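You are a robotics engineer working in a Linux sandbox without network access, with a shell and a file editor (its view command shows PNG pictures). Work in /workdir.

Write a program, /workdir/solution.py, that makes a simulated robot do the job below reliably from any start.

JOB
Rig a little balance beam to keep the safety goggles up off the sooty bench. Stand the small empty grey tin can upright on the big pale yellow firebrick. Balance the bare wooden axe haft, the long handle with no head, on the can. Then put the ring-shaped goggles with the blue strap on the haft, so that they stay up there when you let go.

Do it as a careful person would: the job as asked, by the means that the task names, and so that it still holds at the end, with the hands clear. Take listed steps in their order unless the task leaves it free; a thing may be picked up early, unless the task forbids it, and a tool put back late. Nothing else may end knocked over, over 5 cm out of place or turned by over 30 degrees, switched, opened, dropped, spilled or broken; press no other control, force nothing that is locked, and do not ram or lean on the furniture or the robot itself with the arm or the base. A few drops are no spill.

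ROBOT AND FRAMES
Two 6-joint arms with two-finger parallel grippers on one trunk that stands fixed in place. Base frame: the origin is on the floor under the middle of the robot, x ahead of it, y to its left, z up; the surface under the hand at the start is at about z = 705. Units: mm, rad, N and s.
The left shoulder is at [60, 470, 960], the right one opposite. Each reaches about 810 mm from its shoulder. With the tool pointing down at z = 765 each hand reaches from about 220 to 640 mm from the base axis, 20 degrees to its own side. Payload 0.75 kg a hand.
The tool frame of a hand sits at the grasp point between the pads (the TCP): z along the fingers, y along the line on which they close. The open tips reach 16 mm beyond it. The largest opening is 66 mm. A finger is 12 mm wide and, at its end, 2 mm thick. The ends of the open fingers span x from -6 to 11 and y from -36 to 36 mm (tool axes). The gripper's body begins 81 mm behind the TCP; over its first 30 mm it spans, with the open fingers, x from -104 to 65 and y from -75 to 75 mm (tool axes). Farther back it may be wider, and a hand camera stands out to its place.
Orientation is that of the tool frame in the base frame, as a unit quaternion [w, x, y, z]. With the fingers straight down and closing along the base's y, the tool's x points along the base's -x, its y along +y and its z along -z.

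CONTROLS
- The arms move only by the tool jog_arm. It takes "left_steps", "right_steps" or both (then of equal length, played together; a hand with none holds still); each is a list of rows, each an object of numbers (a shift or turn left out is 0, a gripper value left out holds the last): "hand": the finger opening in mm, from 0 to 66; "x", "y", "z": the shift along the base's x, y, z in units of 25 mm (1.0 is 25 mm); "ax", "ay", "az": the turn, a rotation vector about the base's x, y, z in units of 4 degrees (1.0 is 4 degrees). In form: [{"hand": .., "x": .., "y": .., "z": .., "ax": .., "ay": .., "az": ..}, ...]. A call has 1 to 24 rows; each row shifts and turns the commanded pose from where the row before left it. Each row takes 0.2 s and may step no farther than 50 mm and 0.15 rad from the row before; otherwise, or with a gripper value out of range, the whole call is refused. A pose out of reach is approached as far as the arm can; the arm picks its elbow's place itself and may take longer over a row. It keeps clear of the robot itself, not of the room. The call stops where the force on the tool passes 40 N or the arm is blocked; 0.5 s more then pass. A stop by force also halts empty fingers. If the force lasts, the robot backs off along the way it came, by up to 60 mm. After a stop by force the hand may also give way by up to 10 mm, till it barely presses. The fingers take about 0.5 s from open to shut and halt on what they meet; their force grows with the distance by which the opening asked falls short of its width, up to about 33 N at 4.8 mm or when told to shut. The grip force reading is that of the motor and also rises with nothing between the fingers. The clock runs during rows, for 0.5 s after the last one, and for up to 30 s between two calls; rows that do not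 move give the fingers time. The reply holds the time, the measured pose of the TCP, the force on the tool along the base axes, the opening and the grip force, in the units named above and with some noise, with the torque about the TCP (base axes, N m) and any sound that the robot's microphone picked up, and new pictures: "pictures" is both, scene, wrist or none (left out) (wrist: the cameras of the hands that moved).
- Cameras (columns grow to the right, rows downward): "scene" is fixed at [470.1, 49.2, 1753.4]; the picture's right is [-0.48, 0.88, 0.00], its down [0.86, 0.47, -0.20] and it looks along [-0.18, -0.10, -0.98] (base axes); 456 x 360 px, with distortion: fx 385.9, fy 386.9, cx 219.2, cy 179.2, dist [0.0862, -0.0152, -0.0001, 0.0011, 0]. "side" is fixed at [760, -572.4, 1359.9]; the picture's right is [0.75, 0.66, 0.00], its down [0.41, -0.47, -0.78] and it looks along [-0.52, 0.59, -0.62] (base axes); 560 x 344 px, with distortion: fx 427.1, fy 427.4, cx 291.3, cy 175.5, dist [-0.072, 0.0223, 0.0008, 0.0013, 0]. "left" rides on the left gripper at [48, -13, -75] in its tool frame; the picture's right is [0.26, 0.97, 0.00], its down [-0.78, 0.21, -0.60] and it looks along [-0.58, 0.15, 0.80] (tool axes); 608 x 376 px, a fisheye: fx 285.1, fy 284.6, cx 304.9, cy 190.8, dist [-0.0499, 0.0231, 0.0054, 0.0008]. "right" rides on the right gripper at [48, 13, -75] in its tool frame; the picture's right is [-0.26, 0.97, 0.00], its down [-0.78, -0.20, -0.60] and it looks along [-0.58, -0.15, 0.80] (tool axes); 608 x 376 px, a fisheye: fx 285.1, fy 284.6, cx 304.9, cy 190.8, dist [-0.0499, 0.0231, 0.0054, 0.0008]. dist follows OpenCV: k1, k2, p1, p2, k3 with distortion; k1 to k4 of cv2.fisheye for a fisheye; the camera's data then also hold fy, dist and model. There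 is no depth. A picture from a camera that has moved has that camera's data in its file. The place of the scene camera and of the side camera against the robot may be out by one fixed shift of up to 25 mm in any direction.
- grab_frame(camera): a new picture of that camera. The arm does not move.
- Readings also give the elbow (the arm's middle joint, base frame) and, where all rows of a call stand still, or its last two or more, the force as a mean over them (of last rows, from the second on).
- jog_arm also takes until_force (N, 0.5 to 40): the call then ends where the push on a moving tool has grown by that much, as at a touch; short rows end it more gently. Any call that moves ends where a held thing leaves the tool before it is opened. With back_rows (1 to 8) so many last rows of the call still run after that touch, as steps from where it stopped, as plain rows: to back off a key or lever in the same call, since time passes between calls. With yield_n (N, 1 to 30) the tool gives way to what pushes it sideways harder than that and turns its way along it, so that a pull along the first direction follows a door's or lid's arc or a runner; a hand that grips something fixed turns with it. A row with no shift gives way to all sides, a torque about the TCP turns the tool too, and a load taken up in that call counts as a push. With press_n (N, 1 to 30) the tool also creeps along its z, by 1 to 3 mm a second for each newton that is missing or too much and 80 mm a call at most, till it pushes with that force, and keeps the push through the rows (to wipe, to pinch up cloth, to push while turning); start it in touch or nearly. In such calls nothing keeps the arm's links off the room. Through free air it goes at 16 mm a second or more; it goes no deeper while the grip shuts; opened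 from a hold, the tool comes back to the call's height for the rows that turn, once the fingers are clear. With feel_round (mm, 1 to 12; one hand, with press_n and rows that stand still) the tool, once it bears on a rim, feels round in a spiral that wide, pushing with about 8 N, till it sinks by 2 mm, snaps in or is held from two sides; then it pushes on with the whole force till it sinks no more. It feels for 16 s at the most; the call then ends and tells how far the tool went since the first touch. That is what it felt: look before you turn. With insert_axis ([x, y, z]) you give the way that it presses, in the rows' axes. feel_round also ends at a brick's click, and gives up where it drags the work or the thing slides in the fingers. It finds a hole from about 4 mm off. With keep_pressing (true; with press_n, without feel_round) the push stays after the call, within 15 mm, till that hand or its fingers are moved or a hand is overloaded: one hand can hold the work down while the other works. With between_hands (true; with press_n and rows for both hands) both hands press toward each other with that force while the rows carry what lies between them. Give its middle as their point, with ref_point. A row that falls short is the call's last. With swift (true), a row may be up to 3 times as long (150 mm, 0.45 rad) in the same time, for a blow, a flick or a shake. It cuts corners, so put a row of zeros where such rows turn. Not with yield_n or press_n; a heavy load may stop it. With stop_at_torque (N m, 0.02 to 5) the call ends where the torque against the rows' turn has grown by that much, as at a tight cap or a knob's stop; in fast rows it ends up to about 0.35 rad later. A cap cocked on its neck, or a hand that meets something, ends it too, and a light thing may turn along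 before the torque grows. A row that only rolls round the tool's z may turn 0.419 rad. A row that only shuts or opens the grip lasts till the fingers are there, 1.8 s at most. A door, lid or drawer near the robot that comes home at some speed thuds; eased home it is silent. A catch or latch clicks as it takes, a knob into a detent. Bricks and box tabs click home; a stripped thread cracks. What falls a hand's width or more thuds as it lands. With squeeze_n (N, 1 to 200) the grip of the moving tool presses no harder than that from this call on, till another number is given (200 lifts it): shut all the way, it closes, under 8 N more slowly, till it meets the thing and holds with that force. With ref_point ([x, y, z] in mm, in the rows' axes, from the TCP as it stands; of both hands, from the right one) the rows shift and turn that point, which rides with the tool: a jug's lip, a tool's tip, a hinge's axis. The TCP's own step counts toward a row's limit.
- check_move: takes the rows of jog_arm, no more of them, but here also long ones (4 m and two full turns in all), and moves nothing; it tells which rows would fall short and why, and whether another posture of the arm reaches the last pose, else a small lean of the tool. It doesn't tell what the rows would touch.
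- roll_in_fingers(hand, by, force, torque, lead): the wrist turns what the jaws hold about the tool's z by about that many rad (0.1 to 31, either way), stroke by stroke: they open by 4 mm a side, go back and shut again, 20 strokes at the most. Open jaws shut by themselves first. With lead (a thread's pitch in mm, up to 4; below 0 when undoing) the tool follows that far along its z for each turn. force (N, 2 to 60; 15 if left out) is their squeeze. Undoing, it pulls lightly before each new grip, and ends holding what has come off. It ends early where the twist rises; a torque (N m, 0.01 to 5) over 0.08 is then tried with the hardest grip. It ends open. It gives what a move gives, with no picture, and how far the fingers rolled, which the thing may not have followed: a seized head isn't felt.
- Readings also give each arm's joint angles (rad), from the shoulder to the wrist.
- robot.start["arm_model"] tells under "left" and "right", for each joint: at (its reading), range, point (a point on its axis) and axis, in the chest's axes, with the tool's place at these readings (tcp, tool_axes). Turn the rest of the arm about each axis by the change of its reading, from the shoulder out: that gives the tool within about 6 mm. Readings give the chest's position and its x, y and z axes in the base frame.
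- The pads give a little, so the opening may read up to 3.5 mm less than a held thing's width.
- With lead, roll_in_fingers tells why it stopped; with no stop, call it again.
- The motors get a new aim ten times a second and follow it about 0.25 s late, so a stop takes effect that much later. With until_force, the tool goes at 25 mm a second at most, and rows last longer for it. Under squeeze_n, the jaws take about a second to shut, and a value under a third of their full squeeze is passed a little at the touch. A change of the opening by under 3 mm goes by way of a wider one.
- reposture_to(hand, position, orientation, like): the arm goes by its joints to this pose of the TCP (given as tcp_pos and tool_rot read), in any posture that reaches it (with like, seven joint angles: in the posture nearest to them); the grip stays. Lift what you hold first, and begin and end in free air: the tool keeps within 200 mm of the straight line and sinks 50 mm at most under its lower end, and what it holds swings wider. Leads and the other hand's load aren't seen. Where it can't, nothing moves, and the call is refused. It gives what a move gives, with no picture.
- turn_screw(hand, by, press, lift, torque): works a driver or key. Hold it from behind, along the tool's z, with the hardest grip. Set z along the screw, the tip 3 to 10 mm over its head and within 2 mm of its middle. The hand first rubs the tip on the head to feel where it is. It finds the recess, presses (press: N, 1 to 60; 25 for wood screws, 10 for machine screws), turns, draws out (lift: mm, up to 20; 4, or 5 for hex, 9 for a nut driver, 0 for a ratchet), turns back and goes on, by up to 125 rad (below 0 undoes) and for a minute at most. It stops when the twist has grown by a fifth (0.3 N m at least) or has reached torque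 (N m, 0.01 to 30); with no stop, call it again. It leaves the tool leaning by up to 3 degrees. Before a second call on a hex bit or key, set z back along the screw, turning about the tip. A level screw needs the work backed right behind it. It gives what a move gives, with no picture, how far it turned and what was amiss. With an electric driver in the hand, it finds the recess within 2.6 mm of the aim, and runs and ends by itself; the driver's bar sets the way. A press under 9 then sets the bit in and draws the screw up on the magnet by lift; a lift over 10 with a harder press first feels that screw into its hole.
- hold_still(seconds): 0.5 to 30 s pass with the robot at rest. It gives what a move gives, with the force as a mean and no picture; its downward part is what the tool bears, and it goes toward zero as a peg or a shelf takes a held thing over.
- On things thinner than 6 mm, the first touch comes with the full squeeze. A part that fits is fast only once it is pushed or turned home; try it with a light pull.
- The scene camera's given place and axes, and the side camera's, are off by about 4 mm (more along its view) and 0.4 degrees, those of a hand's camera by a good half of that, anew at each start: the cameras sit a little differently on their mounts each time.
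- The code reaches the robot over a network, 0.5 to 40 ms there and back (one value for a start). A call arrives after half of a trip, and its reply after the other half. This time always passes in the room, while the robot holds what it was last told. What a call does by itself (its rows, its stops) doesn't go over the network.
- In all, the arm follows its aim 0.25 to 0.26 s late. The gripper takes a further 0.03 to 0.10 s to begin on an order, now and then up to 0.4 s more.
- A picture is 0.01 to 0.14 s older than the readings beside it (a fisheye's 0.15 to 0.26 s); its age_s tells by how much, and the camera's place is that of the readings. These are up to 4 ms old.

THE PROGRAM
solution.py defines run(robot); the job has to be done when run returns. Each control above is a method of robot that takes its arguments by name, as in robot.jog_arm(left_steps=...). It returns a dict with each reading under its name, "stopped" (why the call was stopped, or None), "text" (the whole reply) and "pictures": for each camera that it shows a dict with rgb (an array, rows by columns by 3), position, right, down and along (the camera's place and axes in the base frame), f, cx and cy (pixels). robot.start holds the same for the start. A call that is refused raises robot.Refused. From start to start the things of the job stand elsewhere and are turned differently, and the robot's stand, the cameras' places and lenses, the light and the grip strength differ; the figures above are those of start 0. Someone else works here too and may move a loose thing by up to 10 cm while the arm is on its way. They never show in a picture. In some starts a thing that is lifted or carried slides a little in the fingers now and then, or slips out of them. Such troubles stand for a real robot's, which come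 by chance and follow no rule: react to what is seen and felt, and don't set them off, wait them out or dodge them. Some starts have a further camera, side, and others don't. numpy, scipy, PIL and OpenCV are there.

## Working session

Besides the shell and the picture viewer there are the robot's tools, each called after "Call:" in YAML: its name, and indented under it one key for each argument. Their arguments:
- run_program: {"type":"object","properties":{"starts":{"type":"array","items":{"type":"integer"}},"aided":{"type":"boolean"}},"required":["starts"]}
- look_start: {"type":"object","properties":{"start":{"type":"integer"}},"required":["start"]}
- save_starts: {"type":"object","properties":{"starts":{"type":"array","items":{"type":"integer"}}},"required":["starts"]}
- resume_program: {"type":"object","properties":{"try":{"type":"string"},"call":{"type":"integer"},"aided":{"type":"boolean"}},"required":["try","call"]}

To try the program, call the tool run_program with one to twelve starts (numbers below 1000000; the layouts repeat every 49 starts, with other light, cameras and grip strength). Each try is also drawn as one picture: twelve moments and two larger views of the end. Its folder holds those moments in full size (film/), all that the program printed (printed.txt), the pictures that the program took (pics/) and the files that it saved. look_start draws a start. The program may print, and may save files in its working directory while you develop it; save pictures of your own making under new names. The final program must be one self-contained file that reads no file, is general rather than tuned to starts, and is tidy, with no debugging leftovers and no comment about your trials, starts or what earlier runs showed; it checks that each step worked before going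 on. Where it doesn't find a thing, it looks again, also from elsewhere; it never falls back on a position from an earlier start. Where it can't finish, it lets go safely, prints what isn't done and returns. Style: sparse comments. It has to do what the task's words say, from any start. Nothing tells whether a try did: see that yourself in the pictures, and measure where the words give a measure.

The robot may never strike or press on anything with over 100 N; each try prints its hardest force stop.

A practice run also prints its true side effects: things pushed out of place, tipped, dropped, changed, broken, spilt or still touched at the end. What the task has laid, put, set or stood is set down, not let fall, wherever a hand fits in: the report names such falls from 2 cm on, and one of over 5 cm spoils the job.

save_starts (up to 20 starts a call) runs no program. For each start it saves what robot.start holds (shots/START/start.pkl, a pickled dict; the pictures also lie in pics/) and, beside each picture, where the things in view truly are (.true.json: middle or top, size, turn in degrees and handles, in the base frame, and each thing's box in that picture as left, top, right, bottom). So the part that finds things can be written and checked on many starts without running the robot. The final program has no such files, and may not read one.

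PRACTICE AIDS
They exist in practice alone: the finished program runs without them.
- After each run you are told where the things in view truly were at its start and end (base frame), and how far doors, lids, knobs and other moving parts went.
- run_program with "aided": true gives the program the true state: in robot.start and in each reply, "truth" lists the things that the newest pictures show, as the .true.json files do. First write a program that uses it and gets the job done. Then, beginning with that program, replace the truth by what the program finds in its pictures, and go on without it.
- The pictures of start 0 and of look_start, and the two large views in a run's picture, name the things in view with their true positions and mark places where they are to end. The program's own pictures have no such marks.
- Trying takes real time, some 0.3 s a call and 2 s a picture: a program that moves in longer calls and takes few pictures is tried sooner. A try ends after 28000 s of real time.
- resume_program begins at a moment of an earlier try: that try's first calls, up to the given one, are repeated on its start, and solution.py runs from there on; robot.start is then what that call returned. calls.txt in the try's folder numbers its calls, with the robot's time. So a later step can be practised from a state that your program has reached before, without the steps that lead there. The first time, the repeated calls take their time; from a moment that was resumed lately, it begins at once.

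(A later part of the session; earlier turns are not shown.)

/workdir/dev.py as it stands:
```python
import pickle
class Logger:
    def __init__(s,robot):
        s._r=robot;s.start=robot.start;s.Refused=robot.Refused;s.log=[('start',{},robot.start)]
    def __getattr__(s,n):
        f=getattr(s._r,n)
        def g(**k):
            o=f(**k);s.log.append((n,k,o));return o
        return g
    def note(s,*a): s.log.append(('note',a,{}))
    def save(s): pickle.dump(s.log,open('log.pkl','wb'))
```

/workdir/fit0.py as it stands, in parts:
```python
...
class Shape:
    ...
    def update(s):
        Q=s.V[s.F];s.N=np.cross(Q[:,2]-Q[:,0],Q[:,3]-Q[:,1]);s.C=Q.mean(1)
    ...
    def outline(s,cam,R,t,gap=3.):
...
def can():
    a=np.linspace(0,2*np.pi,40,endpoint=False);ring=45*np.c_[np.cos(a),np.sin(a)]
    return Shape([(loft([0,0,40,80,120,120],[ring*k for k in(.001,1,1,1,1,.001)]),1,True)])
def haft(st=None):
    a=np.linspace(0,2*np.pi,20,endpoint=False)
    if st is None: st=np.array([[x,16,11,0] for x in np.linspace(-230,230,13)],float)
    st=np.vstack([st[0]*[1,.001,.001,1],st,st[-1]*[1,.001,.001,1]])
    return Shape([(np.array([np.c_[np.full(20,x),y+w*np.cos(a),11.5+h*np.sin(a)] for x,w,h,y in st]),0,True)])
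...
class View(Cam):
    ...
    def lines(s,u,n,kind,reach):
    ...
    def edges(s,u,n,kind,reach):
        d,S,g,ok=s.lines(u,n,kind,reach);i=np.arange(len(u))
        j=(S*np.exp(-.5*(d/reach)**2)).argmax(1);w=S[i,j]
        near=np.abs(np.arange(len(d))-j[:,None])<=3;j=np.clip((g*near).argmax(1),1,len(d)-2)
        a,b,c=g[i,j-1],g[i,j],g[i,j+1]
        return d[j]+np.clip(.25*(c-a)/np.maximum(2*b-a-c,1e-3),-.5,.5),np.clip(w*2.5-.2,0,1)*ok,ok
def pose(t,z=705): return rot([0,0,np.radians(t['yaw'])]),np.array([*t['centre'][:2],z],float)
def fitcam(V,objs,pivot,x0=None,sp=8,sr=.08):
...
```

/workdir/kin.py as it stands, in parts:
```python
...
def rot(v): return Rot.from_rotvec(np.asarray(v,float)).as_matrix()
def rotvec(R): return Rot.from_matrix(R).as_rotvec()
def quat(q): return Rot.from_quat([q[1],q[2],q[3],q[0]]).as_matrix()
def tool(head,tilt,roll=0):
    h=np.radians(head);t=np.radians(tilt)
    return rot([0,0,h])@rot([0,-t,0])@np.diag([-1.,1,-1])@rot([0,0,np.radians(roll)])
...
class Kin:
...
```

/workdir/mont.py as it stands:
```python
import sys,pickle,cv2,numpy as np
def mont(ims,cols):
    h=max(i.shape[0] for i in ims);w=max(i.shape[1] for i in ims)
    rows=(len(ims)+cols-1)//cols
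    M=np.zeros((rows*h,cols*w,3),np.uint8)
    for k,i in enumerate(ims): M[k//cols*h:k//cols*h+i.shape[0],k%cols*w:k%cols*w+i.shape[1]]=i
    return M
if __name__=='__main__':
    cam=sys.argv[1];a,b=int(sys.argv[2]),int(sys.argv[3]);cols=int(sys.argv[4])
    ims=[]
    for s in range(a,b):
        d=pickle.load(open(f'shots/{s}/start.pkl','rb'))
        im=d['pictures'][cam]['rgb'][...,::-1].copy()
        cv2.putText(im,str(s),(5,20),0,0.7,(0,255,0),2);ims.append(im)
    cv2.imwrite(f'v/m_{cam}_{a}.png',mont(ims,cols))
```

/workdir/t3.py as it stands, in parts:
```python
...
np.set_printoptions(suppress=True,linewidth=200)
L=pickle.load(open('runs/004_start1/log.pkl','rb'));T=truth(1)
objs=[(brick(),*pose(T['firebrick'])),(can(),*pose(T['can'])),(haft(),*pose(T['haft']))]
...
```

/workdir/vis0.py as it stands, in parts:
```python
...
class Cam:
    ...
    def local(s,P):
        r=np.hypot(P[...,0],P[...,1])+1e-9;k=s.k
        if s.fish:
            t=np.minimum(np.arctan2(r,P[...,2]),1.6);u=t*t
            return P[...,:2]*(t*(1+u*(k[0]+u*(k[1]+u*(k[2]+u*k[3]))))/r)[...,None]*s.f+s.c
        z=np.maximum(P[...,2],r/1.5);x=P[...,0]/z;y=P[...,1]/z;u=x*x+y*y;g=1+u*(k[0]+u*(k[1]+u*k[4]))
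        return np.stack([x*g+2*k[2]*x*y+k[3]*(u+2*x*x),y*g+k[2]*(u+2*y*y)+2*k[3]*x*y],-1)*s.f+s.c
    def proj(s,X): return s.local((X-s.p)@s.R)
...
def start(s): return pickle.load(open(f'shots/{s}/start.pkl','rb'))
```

View /workdir/v/a.png

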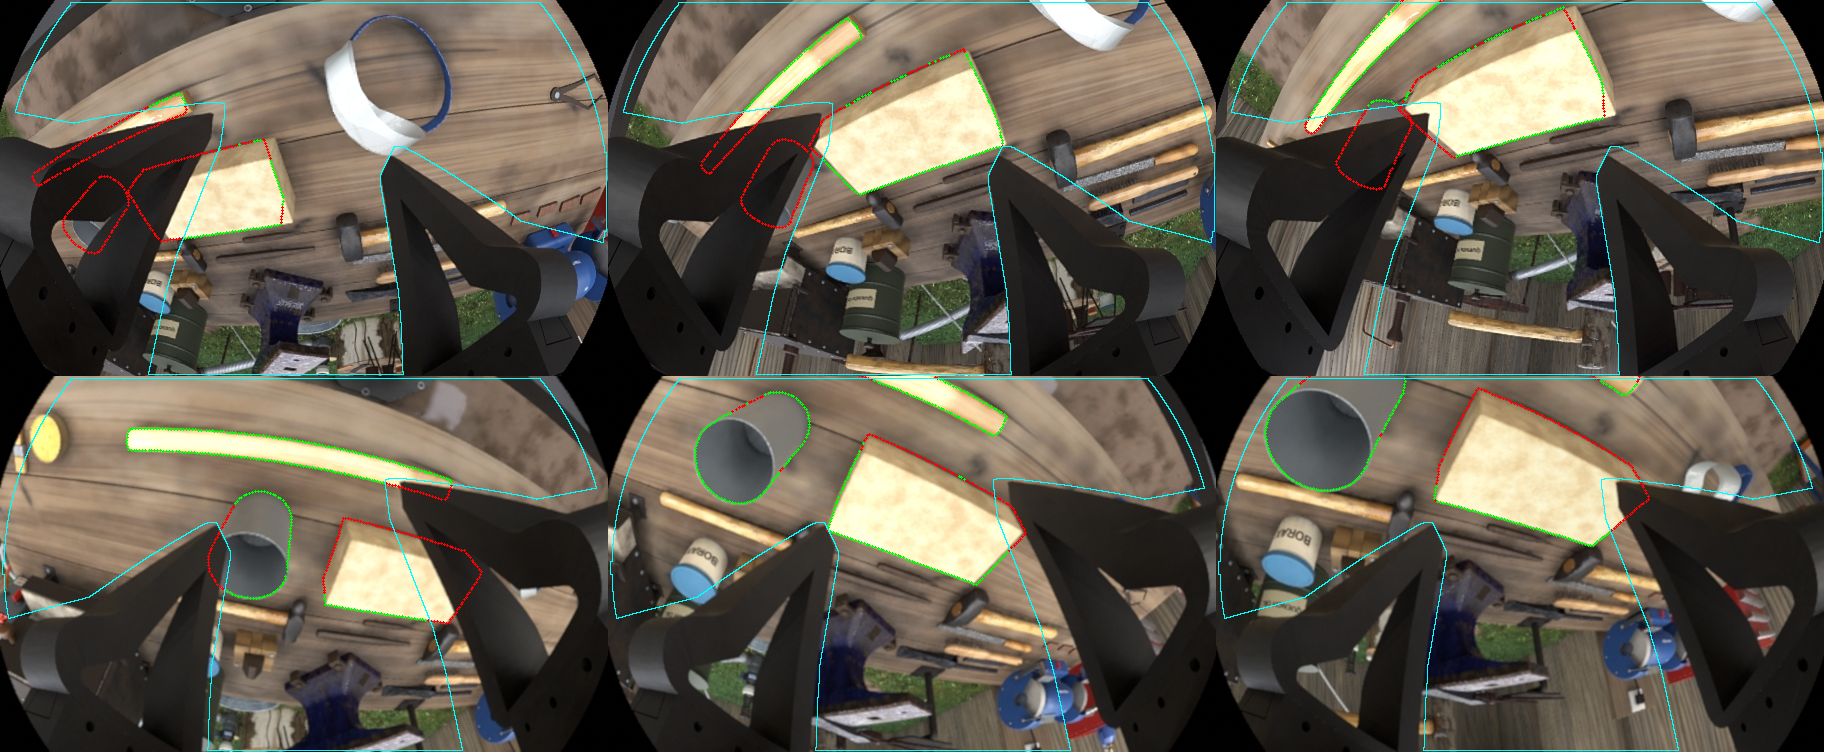

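```bash
cd /workdir && cat > solution.py <<'E'
import sys; sys.path.insert(0,'/workdir')
import numpy as np
from kin import *
from dev import Logger
class Arm:
    def __init__(s,robot,side):
        s.r=robot;s.side=side;s.p=np.array(robot.start[side+'_tcp_pos']);s.R=quat(robot.start[side+'_tool_rot'])
        s.k=Kin(robot.start,side);s.q=np.array(robot.start[side+'_joint angles'])[J]
    def go(s,p,R,still=1,**k):
        p=np.array(p,float);d=p-s.p;w=rotvec(R@s.R.T)
        n=int(max(1,np.ceil(np.linalg.norm(d)/35),np.ceil(np.linalg.norm(w)/0.12)))
        rows=[dict(zip(['x','y','z','ax','ay','az'],[*map(float,d/n/25),*map(float,np.degrees(w)/n/4)]))]*n+[{}]*still
        while rows:
            o=s.r.jog_arm(**{s.side+'_steps':rows[:24]},**(k if len(rows)<=24 else {}));rows=rows[24:]
        s.p=p;s.R=R
        s.r.note('cmd',s.side,p,R)
        return o
def run(robot):
    robot=Logger(robot)
    L=Arm(robot,'left');R=Arm(robot,'right')
    rng=np.random.default_rng(1)
    R.go([300,-480,1080],tool(0,0));L.go([300,480,1080],tool(0,0),pictures='scene')
    for A,sg in((L,1),(R,-1)):
        P=[]
        while len(P)<22:
            p=np.array([rng.uniform(300,520),sg*rng.uniform(-60,400),rng.uniform(860,1020)])
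            Rm=rot(np.r_[rng.normal(0,.15,2),0])@tool(-sg*rng.uniform(-40,110),rng.uniform(-10,25))
            W=p-200*Rm[:,2]
            if np.linalg.norm(W-[60,sg*470,960])>585 or np.linalg.norm(W-[60,sg*470,960])<330 or p[2]<880 and sg*p[1]<0 or (sg<0 and p[2]<890):continue
            P.append((p,Rm))
        while P:
            i=np.argmin([np.linalg.norm(p-A.p)+200*np.linalg.norm(rotvec(r@A.R.T)) for p,r in P]);p,Rm=P.pop(i)
            A.go(p,Rm,still=2,pictures='wrist')
        A.go([300,sg*480,1080],tool(0,0),pictures='scene')
    robot.save()
E
```

```text
(no output)
```

Call:
run_program:
  starts: [0,7,12]
  aided: true

```text
start 0: the program ran to its end; ended at 97 s after 48 calls; force stops 0; side effects: none; picture: runs/006_start0/film.png
truly, at the start (base frame, mm): tin water can middle [393.0, -308.0, 765.0], turned -74.0 degrees; yellow firebrick middle [486.0, -65.0, 737.0], turned -76.0 degrees; hickory axe haft middle [347.0, 172.0, 716.0], turned 95.0 degrees; safety goggles middle [506.0, 234.0, 742.0], turned -88.0 degrees
truly, at the end (base frame, mm): tin water can middle [356.0, -261.0, 765.0], turned -70.0 degrees; yellow firebrick middle [486.0, -65.0, 737.0], turned -76.0 degrees; hickory axe haft middle [347.0, 172.0, 716.0], turned 95.0 degrees; safety goggles middle [506.0, 234.0, 742.0], turned -88.0 degrees; vice jaw middle [202.0, 690.0, 775.0], slid to 0.0 (shut 0.0, open 80.0); outside callipers middle [428.0, 618.0, 709.0], turned 90.0 degrees; beeswax tin middle [380.0, -670.0, 716.0], turned -90.0 degrees; calliper leg middle [450.0, 586.0, 707.0], turned to 0.0 degrees (shut 0.0, open 60.0)
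truly, parts that move: vice jaw slides from 0 (shut) to 80 (open) mm: 0 at the start, 0 to 0 on the way, 0 at the end; calliper leg turns from 0 (shut) to 60 (open) degrees: 0 at the start, 0 to 0 on the way, 0 at the end; vice screw bar turns from 0 (shut) to 200 (open) degrees: 0 at the start, 0 to 0 on the way, 0 at the end; forge door turns from 0 (shut) to 100 (open) degrees: 0 at the start, 0 to 0 on the way, 0 at the end

start 7: the program ran to its end; ended at 97 s after 48 calls; force stops 0; side effects: none; picture: runs/006_start7/film.png
truly, at the start (base frame, mm): tin water can middle [474.0, -337.0, 765.0], turned -2.0 degrees; yellow firebrick middle [494.0, -61.0, 737.0], turned 95.0 degrees; hickory axe haft middle [310.0, -235.0, 716.0], turned -90.0 degrees; safety goggles middle [481.0, 223.0, 742.0], turned -62.0 degrees; centre punch middle [635.0, 50.0, 711.0], turned 0.0 degrees; forge door middle [735.0, -600.0, 887.0], turned to 0.0 degrees (shut 0.0, open 100.0); round hot punch middle [680.0, 15.0, 714.0], turned 0.0 degrees; beeswax tin middle [380.0, -620.0, 716.0], turned -90.0 degrees; cross-pein hammer middle [665.0, 340.0, 721.0], turned -90.0 degrees
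truly, at the end (base frame, mm): tin water can middle [474.0, -337.0, 765.0], turned -2.0 degrees; yellow firebrick middle [494.0, -61.0, 737.0], turned 95.0 degrees; hickory axe haft middle [310.0, -235.0, 716.0], turned -90.0 degrees; safety goggles middle [481.0, 223.0, 742.0], turned -62.0 degrees; beeswax tin middle [380.0, -620.0, 716.0], turned -90.0 degrees; vice jaw middle [202.0, 740.0, 775.0], slid to 0.0 (shut 0.0, open 80.0); outside callipers middle [428.0, 668.0, 709.0], turned 90.0 degrees; calliper leg middle [450.0, 636.0, 707.0], turned to 0.0 degrees (shut 0.0, open 60.0); wax brush middle [372.0, -716.0, 711.0], turned -5.0 degrees
truly, parts that move: forge door turns from 0 (shut) to 100 (open) degrees: 0 at the start, 0 to 0 on the way, 0 at the end; vice jaw slides from 0 (shut) to 80 (open) mm: 0 at the start, 0 to 0 on the way, 0 at the end; calliper leg turns from 0 (shut) to 60 (open) degrees: 0 at the start, 0 to 0 on the way, 0 at the end

start 12: the program ran to its end; ended at 96 s after 48 calls; force stops 0; side effects: none; picture: runs/006_start12/film.png
truly, at the start (base frame, mm): tin water can middle [558.0, -235.0, 765.0], turned 85.0 degrees; yellow firebrick middle [553.0, -37.0, 737.0], turned 92.0 degrees; hickory axe haft middle [454.0, -271.0, 716.0], turned -88.0 degrees; safety goggles middle [455.0, 221.0, 742.0], turned 115.0 degrees
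truly, at the end (base frame, mm): tin water can middle [558.0, -235.0, 765.0], turned 85.0 degrees; yellow firebrick middle [553.0, -37.0, 737.0], turned 92.0 degrees; hickory axe haft middle [454.0, -271.0, 716.0], turned -88.0 degrees; safety goggles middle [455.0, 221.0, 742.0], turned 115.0 degrees; vice jaw middle [252.0, 690.0, 775.0], slid to 0.0 (shut 0.0, open 80.0); vice screw bar middle [177.0, 690.0, 751.0], turned to 0.0 degrees (shut 0.0, open 200.0); beeswax tin middle [430.0, -670.0, 716.0], turned -90.0 degrees; outside callipers middle [478.0, 618.0, 709.0], turned 90.0 degrees; calliper leg middle [500.0, 586.0, 707.0], turned to 0.0 degrees (shut 0.0, open 60.0)
truly, parts that move: vice jaw slides from 0 (shut) to 80 (open) mm: 0 at the start, 0 to 0 on the way, 0 at the end; vice screw bar turns from 0 (shut) to 200 (open) degrees: 0 at the start, 0 to 0 on the way, 0 at the end; calliper leg turns from 0 (shut) to 60 (open) degrees: 0 at the start, 0 to 0 on the way, 0 at the end
```

```bash
cd /workdir && cat > ba.py <<'E'
from fit0 import *
import sys, scipy.sparse as sp, scipy.sparse.linalg as spl
np.set_printoptions(suppress=True,linewidth=200)
def bricktop():
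    x,y=np.meshgrid(np.linspace(-115,115,9),np.linspace(-57,57,5));return Shape([(np.dstack([x,y,x*0+64]),0,False)])
def rays(V,u):
    K=np.array([[V.f[0],0,V.c[0]],[0,V.f[1],V.c[1]],[0,0,1]]);u=u.reshape(-1,1,2).astype(float)
    x=(cv2.fisheye.undistortPoints(u,K,V.k) if V.fish else cv2.undistortPoints(u,K,V.k)).reshape(-1,2)
    d=np.c_[x,np.ones(len(x))];return d/np.linalg.norm(d,axis=1)[:,None]
def load(run):
    L=pickle.load(open(run+'/log.pkl','rb'));Vs=[];T={t['name'].split()[-1]:t for t in L[0][2]['truth']}
    for n,k,o in L:
        if n=='note':continue
        T=dict(T);T.update({t['name'].split()[-1]:t for t in o['truth']} if o.get('pictures') else {})
        for c,p in o.get('pictures',{}).items():
            if c in('left','right'):
                V=View(p,c,o[c+'_grip_width']);V.T=T;V.q=np.array(o[c+'_joint angles'])[J];V.tcp=np.array(o[c+'_tcp_pos']);V.Rt=quat(o[c+'_tool_rot']);V.p0,V.R0=V.p.copy(),V.R.copy();V.F=o[c+'_contact_force'];Vs.append(V)
    return L,Vs
def solve(Vs):
    sift=cv2.SIFT_create(2500,contrastThreshold=.015)
    for V in Vs:
        g=cv2.cvtColor(V.rgb,cv2.COLOR_RGB2GRAY);g=np.uint8(255*(g/255)**.7)
        k,d=sift.detectAndCompute(g,np.uint8(V.bad==0));V.u=np.array([p.pt for p in k])-.25;V.d=np.sqrt(d/d.sum(1)[:,None]);V.r=rays(V,V.u)
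    par={}
    def find(a):
        while par.setdefault(a,a)!=a:a=par[a]
        return a
    for i,A in enumerate(Vs):
        for j,B in enumerate(Vs[:i]):
            S=A.d@B.d.T;o=np.argpartition(-S,1,axis=1)[:,:2];s=np.take_along_axis(S,o,1);dd=np.sqrt(np.maximum(2-2*s,0))
            m=np.flatnonzero((dd[:,0]<.75*dd[:,1])&(S.argmax(0)[o[:,0]]==np.arange(len(o))));n=o[m,0]
            a=A.r[m]@A.R.T;b=B.r[n]@B.R.T;t=B.p-A.p;t/=np.linalg.norm(t)+1e-9
            ok=np.abs(np.cross(a,b)@t)<.1;m,n=m[ok],n[ok]
            if len(m)<20:continue
            E,inl=cv2.findEssentialMat(A.r[m,:2]/A.r[m,2:],B.r[n,:2]/B.r[n,2:],np.eye(3),cv2.RANSAC,.999,.004)
            if inl is None or inl.sum()<16:continue
            for x,y in zip(m[inl.ravel()>0],n[inl.ravel()>0]):par[find((i,x))]=find((j,y))
    tr={}
    for a in list(par):tr.setdefault(find(a),[]).append(a)
    tr=[t for t in tr.values() if len(t)>=3 and len({a for a,_ in t})==len(t)]
    sh={'firebrick':bricktop(),'can':can(),'haft':haft()}
    for V in Vs:
        V.objs=[(sh[n],*pose(V.T[n])) for n in sh]
    for sd in('left','right'):
        W=[V for V in Vs if V.side==sd];xs=[]
        for V in W[::3]:
            x,s,(X,m,w,*_)=fitcam(V,V.objs,V.tcp);V.p,V.R=V.p0.copy(),V.R0.copy()
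            if w.sum()>80:xs.append(x[3:])
        if W:
            Q=rot(np.median(xs,0)) if xs else np.eye(3)
            for V in W:V.p=V.tcp+Q@(V.p0-V.tcp);V.R=Q@V.R0
    P=[];keep=[]
    for t in tr:
        d=np.array([Vs[i].R@Vs[i].r[k] for i,k in t]);c=np.array([Vs[i].p for i,k in t]);M=np.eye(3)-d[:,:,None]*d[:,None]
        X=np.linalg.solve(M.sum(0)+1e-9*np.eye(3),np.einsum('nij,nj->i',M,c));z=((X-c)*d).sum(1)
        if z.min()>80 and z.max()<1500 and (d@d.T).min()<.995:P.append(X);keep.append(t)
    P=np.array(P);ob=np.array([(i,n,*Vs[i].u[k]) for n,t in enumerate(keep) for i,k in t]);vi=ob[:,0].astype(int);pi=ob[:,1].astype(int);uv=ob[:,2:]
    N=len(Vs);V0=Vs[0]
    def lin(X,v):
        R=np.array([V.R for V in Vs])[v];c=np.array([V.p for V in Vs])[v];f=lambda D:V0.local(np.einsum('ni,nij->nj',D,R))
        D=X-c;u=f(D);JX=np.stack([(f(D+.01*e)-u)/.01 for e in np.eye(3)],-1)
        Dt=X-np.array([V.p+V.R@V.R0.T@(V.tcp-V.p0) for V in Vs])[v]
        return u,JX,np.concatenate([-JX,np.cross(JX,Dt[:,None])],-1)
    for it in range(24):
        c=max(.6,12*.7**it)
        u,JX,JC=lin(P[pi],vi);r=u-uv;w=(1/np.sqrt(1+(r**2).sum(1)/c**2))[:,None]
        rows=np.arange(2*len(r)).reshape(-1,2,1)
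        cols=np.concatenate([6*vi[:,None]+np.arange(6),6*N+3*pi[:,None]+np.arange(3)],1)[:,None]
        val=np.concatenate([JC,JX],-1)*w[...,None];n=6*N+3*len(P)
        A=sp.csr_matrix((val.ravel(),(np.broadcast_to(rows,val.shape).ravel(),np.broadcast_to(cols,val.shape).ravel())),shape=(2*len(r),n))
        H=(A.T@A).tolil() if 0 else A.T@A;g=A.T@(r*w).ravel();blocks=[]
        for i,V in enumerate(Vs):
            Q=V.R@V.R0.T;V.x=np.r_[V.p+Q@(V.tcp-V.p0)-V.tcp,rotvec(Q)];W=1/np.array([15]*3+[.1]*3)**2;B=np.diag(W);g[6*i:6*i+6]+=W*V.x
            if it>=6:
                if it%3==0:
                    O=[(o.outline(V,R,t),R,t) for o,R,t in V.objs]
                    X=np.vstack([o[0]@R.T+t for o,R,t in O]);e,nn,k=[np.concatenate([o[i] for o,_,_ in O]) for i in(1,2,3)]
                    d,ww,ok=V.edges(e,nn,k,max(3,18-it));V.ed=X,e+d[:,None]*nn,nn,ww
                X,m,nn,ww=V.ed;e,_,Jc=lin(X,np.full(len(X),i));re=((e-m)*nn).sum(1);ww=.5*ww/np.sqrt(1+re**2/(2*c)**2);Jc=np.einsum('ni,nij->nj',nn,Jc)*ww[:,None]
                B=B+Jc.T@Jc;g[6*i:6*i+6]+=Jc.T@(re*ww);V.re=np.median(np.abs(re[ww>.1])) if (ww>.1).any() else 0
            blocks.append(B)
        H=H+sp.block_diag(blocks+[sp.eye(3*len(P))*1e-4])
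        d=-spl.spsolve(H.tocsc(),g,permc_spec='MMD_AT_PLUS_A');P+=d[6*N:].reshape(-1,3)
        for i,V in enumerate(Vs):
            t=V.tcp+V.x[:3];Q=rot(d[6*i+3:6*i+6]);V.p=t+d[6*i:6*i+3]+Q@(V.p-t);V.R=Q@V.R
    e=np.linalg.norm(r,axis=1)
    for i,V in enumerate(Vs):V.n=int((e[vi==i]<1).sum())
    print(len(P),np.median(e),'table z',np.median(P[np.abs(P[:,2]-705)<6,2]))
    return P
if __name__=='__main__':
    L,Vs=load(sys.argv[1]);P=solve(Vs)
    for V in Vs:
        if len(sys.argv)>2:print(V.side,V.tcp.round(),V.q.round(1),V.x[:3].round(1),np.degrees(V.x[3:]).round(1),V.n,round(V.re,2))
        for a in('u','d','r','log','objs'):delattr(V,a)
    pickle.dump((Vs,P,L[0][2]),open(sys.argv[1]+'/ba.pkl','wb'))
E
export OMP_NUM_THREADS=1; (python3 ba.py runs/006_start7; python3 ba.py runs/005_start14) > v/o2.txt 2>&1 & (time python3 ba.py runs/006_start0 v; python3 ba.py runs/006_start12); wait; cat v/o2.txt
```

```text
1160 0.2953401880311848 table z 706.6347892531478
right [ 308. -175. 1080.] [0.9 0.1 1.4 0.  1.7 0.9] [-4.9  1.3  4.6] [ 2.1  1.2 -1.2] 103 0.34
left [ 284.   61. 1046.] [1.1 0.4 1.1 0.  1.7 1.1] [-2.1  0.5  6.3] [-2.4  2.5  1.8] 68 0.36
left [345. 397. 991.] [ 0.2 -0.2  2.1  0.1  1.2 -0.1] [ 2.4 -2.4  7. ] [-3.7 -0.1  3.1] 99 0.47
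left [355. 295. 976.] [ 0.5 -0.1  2.  -0.   1.   0.2] [-0.4 -1.4  5.9] [-3.5  1.1  3.2] 154 0.43
left [381. 275. 969.] [ 0.4 -0.   1.9  0.4  1.1 -0.7] [ 3.7 -1.4  9.2] [-3.3  0.8  3.5] 194 0.32
left [467. 305. 985.] [ 0.3  0.2  1.6  0.2  1.2 -0.9] [ 1.3 -1.1  8.2] [-3.8  0.4  3. ] 193 0.28
left [ 501.  322. 1006.] [ 0.3  0.5  1.1  0.1  1.7 -1. ] [ 0.9 -2.7  5.3] [-3.6  0.2  2.2] 125 0.38
left [455. 324. 900.] [ 0.1  0.3  1.8  0.6  1.1 -1.6] [ 6.4  1.2 10.3] [-3.   0.3  3.9] 103 0.44
left [347. 358. 868.] [ 0.1  0.3  2.   0.4  1.3 -1.6] [ 6.3 -4.5  7.2] [-2.4  0.   4.5] 54 0.44
left [322. 282. 887.] [ 0.5  0.2  2.   0.3  1.2 -1.1] [ 2.  -5.8  7.7] [-2.7  1.   4.2] 54 0.36
left [315. 171. 898.] [ 0.8  0.2  1.8  0.   1.1 -0.5] [-2.3 -3.9  6.4] [-2.6  2.1  3.8] 68 0.45
left [323.  40. 908.] [ 1.1  0.3  1.8 -0.2  0.5  0.4] [2.  3.  6.1] [-2.6  2.5  3.7] 68 0.48
left [ 361.  164. 1007.] [ 0.7 -0.   1.8  0.2  0.9 -0.1] [0.6 0.2 8.3] [-3.3  1.9  3. ] 170 0.19
left [400. 210. 993.] [ 0.7 -0.   1.9 -0.1  0.8  0.2] [0.3 2.2 6.1] [-3.7  1.5  3. ] 179 0.26
left [509. 228. 974.] [ 0.5  0.2  1.6 -0.1  0.8  0.2] [0.6 3.6 5.4] [-3.9  0.9  2.9] 155 0.08
left [471. 183. 891.] [0.6 0.4 1.6 0.1 0.8 0.5] [3.  2.8 6.5] [-3.3  1.2  3.6] 119 0.11
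left [389. 196. 859.] [ 0.7  0.3  1.9 -0.2  0.8  0.7] [0.9 3.1 5.1] [-3.1  1.4  3.9] 75 0.63
left [364. 153. 875.] [ 0.9  0.3  1.9 -0.4  0.8  1.2] [-0.7  3.6  3.7] [-2.7  1.9  3.9] 51 0.39
left [336. 126. 866.] [ 0.9  0.4  1.6 -0.1  1.1  1.4] [-1.1  1.7  7.4] [-2.6  2.2  3.6] 47 0.5
left [331. 162. 995.] [ 0.9  0.2  1.6 -0.1  1.4  1.5] [-2.7  1.8  6.2] [-2.9  2.1  2.6] 97 0.25
left [ 484.  336. 1002.] [ 0.3  0.2  1.6 -0.   1.2  1. ] [-0.8  3.   4.7] [-3.9  0.2  2.6] 85 0.66
left [479. 257. 989.] [0.4 0.5 1.1 0.2 1.7 0.6] [2.7 1.5 6.6] [-3.5  0.6  2.3] 103 0.32
left [374. 194. 888.] [0.5 0.5 1.6 0.4 1.4 0.4] [ 5.  -1.3  7.2] [-2.8  1.1  3.8] 39 0.68
left [408. 378. 883.] [ 0.1  0.1  2.2  0.5  0.8 -0.6] [6.3 3.  8.6] [-3.  -0.2  4.4] 53 0.36
right [ 378. -377.  996.] [ 0.2 -0.2  2.   0.2  1.1 -0.4] [ 0.9 -0.8  7.4] [ 2.4 -0.4 -2.3] 106 0.33
right [ 348. -396.  977.] [ 0.3 -0.2  2.1 -0.1  1.2 -0.7] [-0.1  3.1  2.7] [ 2.4 -0.5 -2.2] 128 0.22
right [ 395. -381. 1015.] [-0.  -0.1  1.9  0.5  1.3 -1.7] [ 3.6 -1.3  9. ] [ 2.4 -0.6 -2.2] 166 0.21
right [ 320. -232.  964.] [ 0.5 -0.1  2.1  0.5  1.  -1.1] [2.7 1.3 7.8] [ 2.1  0.5 -2.6] 150 0.26
right [ 326. -272.  952.] [ 0.7 -0.   2.  -0.1  1.2 -0.8] [-2.4  3.9  3.3] [ 2.1  0.6 -2.3] 133 0.4
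right [ 421. -172.  928.] [ 0.8  0.5  1.2 -0.2  1.5 -0.7] [-3.   2.8  1.1] [ 2.2  0.5 -1.9] 115 0.2
right [ 383. -198.  950.] [ 0.6  0.3  1.6  0.3  1.3 -1.3] [0.2 2.9 6.1] [ 2.2  0.5 -2.3] 120 0.18
right [ 332. -147.  931.] [ 0.9  0.3  1.6  0.   1.3 -0.2] [-2.6  3.4  2.6] [ 1.9  0.9 -2.3] 102 0.33
right [332. -69. 914.] [ 1.   0.3  1.7  0.   0.8 -0.1] [-0.6  0.9  4.6] [ 1.8  1.3 -2.5] 91 0.28
right [401.  -0. 894.] [ 0.9  0.7  1.1  0.3  1.1 -0.6] [0.4 1.4 5.3] [ 2.   1.2 -2.2] 61 0.18
right [303.   4. 917.] [ 1.2  0.7  1.  -0.2  1.5  1.2] [-5.4 -1.   0.6] [ 1.8  1.6 -1.6] 45 0.27
right [388. -78. 974.] [ 1.   0.3  1.5 -0.3  1.   1.1] [-4.4 -0.8  1.5] [ 2.2  1.4 -1.8] 89 0.17
right [ 414. -156.  944.] [ 0.9  0.3  1.6 -0.5  1.1  1. ] [-4.8 -1.1  0.1] [ 2.3  1.  -2. ] 108 0.17
right [ 389. -266.  903.] [ 0.6  0.1  2.  -0.   0.9  0.3] [-0.9 -0.2  3.2] [ 2.3  0.3 -2.7] 111 0.46
right [ 471. -232.  920.] [0.5 0.4 1.5 0.  1.1 0. ] [-0.8 -0.1  3.3] [ 2.4  0.2 -2.3] 142 0.31
right [ 507. -237.  905.] [ 0.5  0.6  1.2 -0.1  1.3  0.4] [-2.  -0.7  1.4] [ 2.4  0.2 -2.1] 119 0.2
right [ 488. -276.  942.] [0.4 0.4 1.4 0.1 1.4 0.4] [-0.8 -0.9  3.6] [ 2.4  0.  -2.1] 87 0.21
right [ 508. -288.  899.] [ 0.4  0.3  1.7 -0.1  0.8  0.3] [ 0.3 -2.8  3.5] [ 2.5 -0.  -2.6] 97 0.09
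right [ 401. -345.  905.] [0.3 0.1 2.  0.  1.  0.9] [-1.2  0.4  2. ] [ 2.2 -0.3 -2.7] 19 0.32
right [ 511. -191.  981.] [0.5 0.6 1.  0.1 1.5 1.1] [-3.2 -0.6  3.7] [ 2.5  0.4 -1.6] 56 0.2
right [ 389. -103.  999.] [0.7 0.6 1.  0.3 1.7 1.4] [-3.8 -0.4  4.7] [ 2.2  1.  -1.3] 49 0.25
right [ 423. -310.  891.] [ 0.4  0.4  1.6 -0.1  1.4 -0.8] [0.8 2.6 0.5] [ 2.1 -0.2 -2.3] 37 0.3
1151 0.31146102391576413 table z 706.2053613132244
1302 0.2967400897042075 table z 706.0746835717464
Traceback (most recent call last):
  File "/workdir/ba.py", line 91, in <module>
    L,Vs=load(sys.argv[1]);P=solve(Vs)
                             ~~~~~^^^^
  File "/workdir/ba.py", line 47, in solve
    x,s,(X,m,w,*_)=fitcam(V,V.objs,V.tcp);V.p,V.R=V.p0.copy(),V.R0.copy()
                   ~~~~~~^^^^^^^^^^^^^^^^
  File "/workdir/fit0.py", line 113, in fitcam
    setx(x);X,u,n,k=outl();d,w,ok=V.edges(u,n,k,reach);m=u+d[:,None]*n
                                  ~~~~~~~^^^^^^^^^^^^^
  File "/workdir/fit0.py", line 87, in edges
    d,S,g,ok=s.lines(u,n,kind,reach);i=np.arange(len(u))
             ~~~~~~~^^^^^^^^^^^^^^^^
  File "/workdir/fit0.py", line 80, in lines
    c=get(s.luv)*[1,1.6,3];p=get(s.prob)[np.arange(len(u)),:,kind];bad=pick(s.bad,P)
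      ~~~^^^^^^^
  File "/workdir/fit0.py", line 79, in <lambda>
    get=lambda im:cv2.remap(im,P[...,0],P[...,1],cv2.INTER_LINEAR,borderMode=cv2.BORDER_REPLICATE)
                  ~~~~~~~~~^^^^^^^^^^^^^^^^^^^^^^^^^^^^^^^^^^^^^^^^^^^^^^^^^^^^^^^^^^^^^^^^^^^^^^^
cv2.error: OpenCV(4.12.0) /io/opencv/modules/imgproc/src/imgwarp.cpp:1703: error: (-215:Assertion failed) !_map1.empty() in function 'remap'

real	0m54.722s
user	0m49.692s
sys	0m3.612s
```

```bash
cd /workdir && cat > t4.py <<'E'
from ba import *
def grav(K,q):
    p,R,Jm=K.fk(q,True);W=p-200*R[:,2];a=Jm[3:].T
    S=K.pt[1];d=np.array([np.sin(q[1]+.197),np.cos(q[1]+.197)]);h=np.cross(a[1],[0,0,1.]);E=S+306*(d[0]*h+d[1]*np.array([0,0,1]))
    pts=[(S+E)/2,(E+W)/2,W+R[:,2]*70];m=[1.0,1.0,1.0];piv=[S,S,E,W,W,W];first=[0,0,1,2,2,2]
    return np.array([sum(m[k]*a[j]@np.cross(pts[k]-piv[j],[0,0,-9.81e-3]) for k in range(first[j],3)) for j in range(6)])
D=[]
for run in['006_start0','006_start7','006_start12']:
    Vs,P,st=pickle.load(open(f'runs/{run}/ba.pkl','rb'))
    for sd in('left','right'):
        K=Kin(st,sd);W=[V for V in Vs if V.side==sd and V.n>40]
        D.append((run,sd,K,W))
wt=np.array([1,1,1,400,400,400.])
for mode in['off','off+mount','off+mount+grav','off+mount+grav+fric']:
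    print(mode)
    for run,sd,K,W in D:
        A=[];y=[]
        for V in W:
            p,R,Jm=K.fk(V.q,True);cols=[Jm];pr=[1/.05]*6
            if 'mount' in mode: cols.append(np.block([[R,np.zeros((3,3))],[np.zeros((3,3)),R]]));pr+=[1/2.]*3+[1/.005]*3
            if 'grav' in mode: cols.append((Jm*grav(K,V.q))[:,[1,2,4]]);pr+=[1/.02]*3
            if 'fric' in mode: cols.append((Jm*(Jm[:3].T@V.F/1000))[:,:3]);pr+=[1/.02]*3
            A.append(np.hstack(cols)*wt[:,None]);y.append(V.x*wt)
        A=np.vstack(A);y=np.concatenate(y);c=np.linalg.lstsq(np.vstack([A,np.diag(pr)]),np.r_[y,np.zeros(len(pr))],rcond=None)[0]
        r=(y-A@c).reshape(-1,6)/wt
        print(' ',run[4:],sd[0],np.degrees(c[:6]).round(1),c[6:9].round(1),np.degrees(c[9:12]).round(1),np.degrees(c[12:]).round(2),'rms',r[:,:3].std(0).round(1),np.degrees(r[:,3:].std(0)).round(2))
E
python3 t4.py
```

```text
off
  start0 l [-1.4 -0.8  0.1  3.6 -0.1  0.7] [] [] [] rms [1.4 1.4 1.2] [0.11 0.16 0.11]
  start0 r [-0.7 -0.8  0.4  2.2 -0.6  0.8] [] [] [] rms [1.7 1.6 1.9] [0.1  0.08 0.09]
  start7 l [-0.4  0.2 -1.  -0.3  2.6 -4.8] [] [] [] rms [1.3 1.5 0.9] [0.17 0.12 0.25]
  start7 r [-0.  -1.9  2.3  1.9 -3.1 -0.3] [] [] [] rms [1.5 2.4 2.5] [0.15 0.19 0.13]
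  start12 l [-0.7 -0.3 -0.2  1.7  0.6  1.6] [] [] [] rms [1.  0.7 0.6] [0.09 0.18 0.12]
  start12 r [-0.   0.2 -0.8 -0.2  1.3  1. ] [] [] [] rms [0.8 0.8 1. ] [0.19 0.1  0.11]
off+mount
  start0 l [-1.3 -0.6  0.5  3.5 -0.6  0.8] [-1.7  1.1 -3.4] [ 0.1 -0.1 -0. ] [] rms [1.  1.  0.9] [0.09 0.12 0.06]
  start0 r [-0.5 -0.6  0.4  2.3 -0.7  0.9] [ 0.8 -2.1 -1.5] [ 0.1 -0.1  0. ] [] rms [0.9 1.4 1.7] [0.12 0.06 0.09]
  start7 l [-0.4  0.7 -0.7 -0.3  2.  -4.8] [-0.7  0.1 -5.7] [ 0.  -0.2  0. ] [] rms [0.6 1.3 1. ] [0.11 0.08 0.13]
  start7 r [-0.1 -1.3  1.7  1.9 -3.  -0.4] [ 2.9  0.8 -2. ] [-0.  -0.2 -0. ] [] rms [1.2 2.  2. ] [0.12 0.18 0.11]
  start12 l [-0.6 -0.  -0.1  1.6  0.4  1.7] [-0.6 -0.  -2.8] [ 0.2 -0.2 -0. ] [] rms [0.6 0.6 0.6] [0.07 0.08 0.05]
  start12 r [-0.1  0.2 -0.5 -0.3  1.   0.9] [-0.8  0.8 -1.3] [-0.2  0.1  0. ] [] rms [0.3 0.5 1. ] [0.16 0.1  0.1 ]
off+mount+grav
  start0 l [-1.3 -0.8  0.6  3.5 -0.6  0.8] [-1.6  1.1 -3.4] [ 0.1 -0.1 -0. ] [ 0.02 -0.02 -0.37] rms [1.  0.9 0.9] [0.09 0.11 0.07]
  start0 r [-0.5 -1.2  1.3  2.3 -0.7  1. ] [ 0.7 -2.2 -1.2] [ 0.1 -0.   0. ] [ 0.07 -0.21 -0.03] rms [1.  1.5 1. ] [0.13 0.12 0.09]
  start7 l [-0.4  0.8 -0.1 -0.3  2.  -4.8] [-0.7  0.1 -5.6] [ 0.  -0.2  0. ] [-0.01 -0.17  0.15] rms [0.6 1.2 0.9] [0.12 0.07 0.14]
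  start7 r [-0.1 -2.1  2.6  1.8 -3.  -0.3] [ 2.7  0.6 -1.7] [-0.1 -0.2 -0. ] [ 0.09 -0.19  0.04] rms [1.2 2.  1.1] [0.16 0.19 0.1 ]
  start12 l [-0.6 -0.1  0.2  1.6  0.4  1.6] [-0.6  0.  -2.8] [ 0.2 -0.1 -0. ] [ 0.01 -0.08 -0.17] rms [0.6 0.6 0.5] [0.06 0.08 0.06]
  start12 r [-0.1  0.5 -0.4 -0.3  1.   0.9] [-0.7  0.7 -1.6] [-0.1  0.1  0. ] [-0.03 -0.03 -0.45] rms [0.4 0.5 0.8] [0.15 0.11 0.1 ]
off+mount+grav+fric
  start0 l [-1.3 -0.7  0.7  3.5 -0.6  0.8] [-1.6  1.1 -3.5] [ 0.1 -0.1 -0. ] [ 0.01 -0.05 -0.36 -0.04 -0.02  0.01] rms [0.9 1.  0.9] [0.09 0.11 0.07]
  start0 r [-0.5 -1.2  1.4  2.3 -0.7  1. ] [ 0.7 -2.2 -1.2] [ 0.1 -0.   0. ] [ 0.07 -0.22  0.02 -0.02 -0.01  0.  ] rms [0.9 1.5 1. ] [0.13 0.12 0.09]
  start7 l [-0.4  0.9 -0.  -0.3  2.  -4.8] [-0.7  0.1 -5.6] [ 0.  -0.2  0. ] [-0.01 -0.18  0.17  0.02  0.    0.  ] rms [0.6 1.2 0.9] [0.12 0.07 0.14]
  start7 r [-0.  -2.1  2.7  1.8 -3.  -0.3] [ 2.7  0.6 -1.6] [-0.1 -0.2 -0. ] [ 0.09 -0.22  0.09 -0.04 -0.01  0.  ] rms [1.2 2.  1.2] [0.16 0.19 0.11]
  start12 l [-0.6 -0.   0.3  1.6  0.4  1.6] [-0.6  0.  -2.9] [ 0.2 -0.1 -0. ] [ 0.01 -0.11 -0.17  0.01 -0.01  0.01] rms [0.5 0.6 0.5] [0.06 0.09 0.06]
  start12 r [-0.1  0.5 -0.5 -0.3  1.   0.9] [-0.7  0.7 -1.6] [-0.1  0.1  0. ] [-0.03 -0.   -0.5   0.    0.   -0.  ] rms [0.4 0.5 0.8] [0.15 0.11 0.1 ]
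```

```bash
cd /workdir && python3 - <<'E'
s=open('fit0.py').read()
s=s.replace("        d,S,g,ok=s.lines(u,n,kind,reach);i=","        if not len(u): return np.zeros(0),np.zeros(0),np.zeros(0,bool)\n        d,S,g,ok=s.lines(u,n,kind,reach);i=")
open('fit0.py','w').write(s)
E
cat > solution.py <<'E'
import sys; sys.path.insert(0,'/workdir')
import numpy as np
from kin import *
from dev import Logger
class Arm:
    def __init__(s,robot,side):
        s.r=robot;s.side=side;s.p=np.array(robot.start[side+'_tcp_pos']);s.R=quat(robot.start[side+'_tool_rot'])
    def go(s,p,R,still=1,**k):
        p=np.array(p,float);d=p-s.p;w=rotvec(R@s.R.T)
        n=int(max(1,np.ceil(np.linalg.norm(d)/35),np.ceil(np.linalg.norm(w)/0.12)))
        rows=[dict(zip(['x','y','z','ax','ay','az'],[*map(float,d/n/25),*map(float,np.degrees(w)/n/4)]))]*n+[{}]*still
        while rows:
            o=s.r.jog_arm(**{s.side+'_steps':rows[:24]},**(k if len(rows)<=24 else {}));rows=rows[24:]
        s.p=p;s.R=R
        s.r.note('cmd',s.side,p,R)
        return o
def run(robot):
    robot=Logger(robot)
    T={t['name'].split()[-1]:t for t in robot.start['truth']}
    L=Arm(robot,'left');R=Arm(robot,'right')
    R.go([300,-480,1080],tool(0,0))
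    def view(A,g,h,t,dist,zmin,lift=-.3):
        Rm=tool(h,t);look=Rm@np.array([-.58,.15 if A is L else -.15,.8]);look=look+[0,0,lift];look/=np.linalg.norm(look)
        p=g-look*dist-Rm@np.array([48,-13 if A is L else 13,-75]);p[2]=max(p[2],zmin)
        if p[0]<250 or p[0]>600: return
        o=A.go(p,Rm,still=2,pictures='wrist');T.update({t['name'].split()[-1]:t for t in o['truth']})
    for dist,t,lf,z,hs in [(230,-20,-.3,830,range(-170,100,35)),(230,20,-.3,820,range(75,-171,-35)),(250,35,-.1,805,range(-110,60,25))]:
      for h in hs: view(L,np.array(T['goggles']['centre']),h,t,dist,z,lf)
    A=L if T['haft']['centre'][1]>0 else R
    if A is R: L.go([300,480,1080],tool(0,0))
    hf=T['haft'];u=np.array([np.cos(np.radians(hf['yaw'])),np.sin(np.radians(hf['yaw'])),0])
    for k,(h,t) in enumerate([(0,-30),(-170 if A is L else 170,15)]):
        A.go([A.p[0],A.p[1],930],A.R)
        for s in (-170,-60,60,170)[::1-2*k]: view(A,np.array(T['haft']['centre'])+s*u,h,t,230,880)
    robot.save()
E
```

```text
(no output)
```

Call:
run_program:
  starts: [27,24]
  aided: true

```text
start 27: the program ran to its end; ended at 62 s after 36 calls; force stops 0; side effects: none; picture: runs/007_start27/film.png
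truly, at the start (base frame, mm): tin water can middle [482.0, -271.0, 765.0], turned 8.0 degrees; yellow firebrick middle [460.0, -47.0, 737.0], turned 142.0 degrees; hickory axe haft middle [292.0, 244.0, 716.0], turned 92.0 degrees; safety goggles middle [451.0, 234.0, 742.0], turned 109.0 degrees; ball-pein hammer middle [650.0, -267.0, 717.0], turned 90.0 degrees
truly, at the end (base frame, mm): tin water can middle [482.0, -271.0, 765.0], turned 8.0 degrees; yellow firebrick middle [460.0, -47.0, 737.0], turned 142.0 degrees; hickory axe haft middle [292.0, 244.0, 716.0], turned 92.0 degrees; safety goggles middle [506.0, 176.0, 742.0], turned 97.0 degrees; centre punch middle [635.0, 50.0, 711.0], turned 0.0 degrees; ball-pein hammer middle [650.0, -267.0, 717.0], turned 90.0 degrees; round hot punch middle [680.0, 15.0, 714.0], turned 0.0 degrees; beeswax tin middle [380.0, -620.0, 716.0], turned -90.0 degrees; cross-pein hammer middle [665.0, 340.0, 721.0], turned -90.0 degrees; wax brush middle [372.0, -716.0, 711.0], turned -5.0 degrees
truly, parts that move: calliper leg turns from 0 (shut) to 60 (open) degrees: 0 at the start, 0 to 0 on the way, 0 at the end

start 24: the program ran to its end; ended at 69 s after 36 calls; force stops 0; side effects: none; picture: runs/007_start24/film.png
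truly, at the start (base frame, mm): tin water can middle [424.0, -246.0, 765.0], turned -22.0 degrees; yellow firebrick middle [500.0, 0.0, 737.0], turned -90.0 degrees; hickory axe haft middle [365.0, 195.0, 716.0], turned 92.0 degrees; safety goggles middle [490.0, 260.0, 742.0], turned 1.0 degrees; centre punch middle [635.0, 50.0, 711.0], turned 0.0 degrees
truly, at the end (base frame, mm): tin water can middle [424.0, -246.0, 765.0], turned -22.0 degrees; yellow firebrick middle [500.0, 0.0, 737.0], turned -90.0 degrees; hickory axe haft middle [365.0, 195.0, 716.0], turned 92.0 degrees; safety goggles middle [490.0, 260.0, 742.0], turned 1.0 degrees; cross-pein hammer middle [665.0, 340.0, 721.0], turned -90.0 degrees; outside callipers middle [428.0, 669.0, 709.0], turned 90.0 degrees; calliper leg middle [450.0, 636.0, 707.0], turned to 0.0 degrees (shut 0.0, open 60.0); flat file middle [745.0, 340.0, 714.0], turned -90.0 degrees; beeswax tin middle [380.0, -620.0, 716.0], turned -90.0 degrees; centre punch middle [635.0, 50.0, 711.0], turned 0.0 degrees; wire brush middle [790.0, 360.0, 725.0], turned -90.0 degrees; rusty offcut middle [725.0, 580.0, 709.0], turned -90.0 degrees; vice jaw middle [202.0, 740.0, 775.0], slid to 0.0 (shut 0.0, open 80.0); wax brush middle [372.0, -716.0, 711.0], turned -5.0 degrees
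truly, parts that move: calliper leg turns from 0 (shut) to 60 (open) degrees: 0 at the start, 0 to 0 on the way, 0 at the end; bench grinder switch turns from -7 (shut) to 7 (open) degrees: -7 at the start, -7 to -7 on the way, -7 at the end; vice jaw slides from 0 (shut) to 80 (open) mm: 0 at the start, 0 to 0 on the way, 0 at the end
```

```bash
cd /workdir && export OMP_NUM_THREADS=1; (python3 ba.py runs/007_start27; python3 ba.py runs/005_start14) > v/o2.txt 2>&1 & python3 ba.py runs/007_start24; wait; cat v/o2.txt
cat > t5.py <<'E'
from ba import *
from mont import mont
def look(V,c,R,n=300):
    z=c-V.p;D=np.linalg.norm(z);z/=D;x=np.cross(z,[0,0,1.]);x/=np.linalg.norm(x);y=np.cross(z,x)
    a=np.linspace(-R,R,n);G=c+a[None,:,None]*x+a[:,None,None]*y;u=V.proj(G).astype(np.float32)
    return cv2.remap(V.rgb[...,::-1],u[...,0],u[...,1],cv2.INTER_CUBIC),np.degrees(np.arcsin(-z[2]))
if __name__=='__main__':
  ims=[]
  for run in['007_start27','007_start24']:
    Vs,P,st=pickle.load(open(f'runs/{run}/ba.pkl','rb'))
    for i,V in enumerate(Vs):
        g=V.T['goggles'];c=np.array(g['centre']);im,el=look(V,c,110)
        az=(np.degrees(np.arctan2(*(V.p-c)[1::-1]))-g['yaw']+180)%360-180
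        if el<45 and np.linalg.norm(V.p-c)<330: cv2.putText(im,f'{i} el{el:.0f} az{az:.0f}',(5,20),0,.6,(0,255,0),2);ims.append(im)
  cv2.imwrite('v/a.png',mont(ims[:24],6))
E
python3 t5.py
```

```text
397 0.2714074755144481 table z 704.557042168002
447 0.27023755750048384 table z 706.5839064193931
139 0.22771582961673856 table z 706.6987708911058
```

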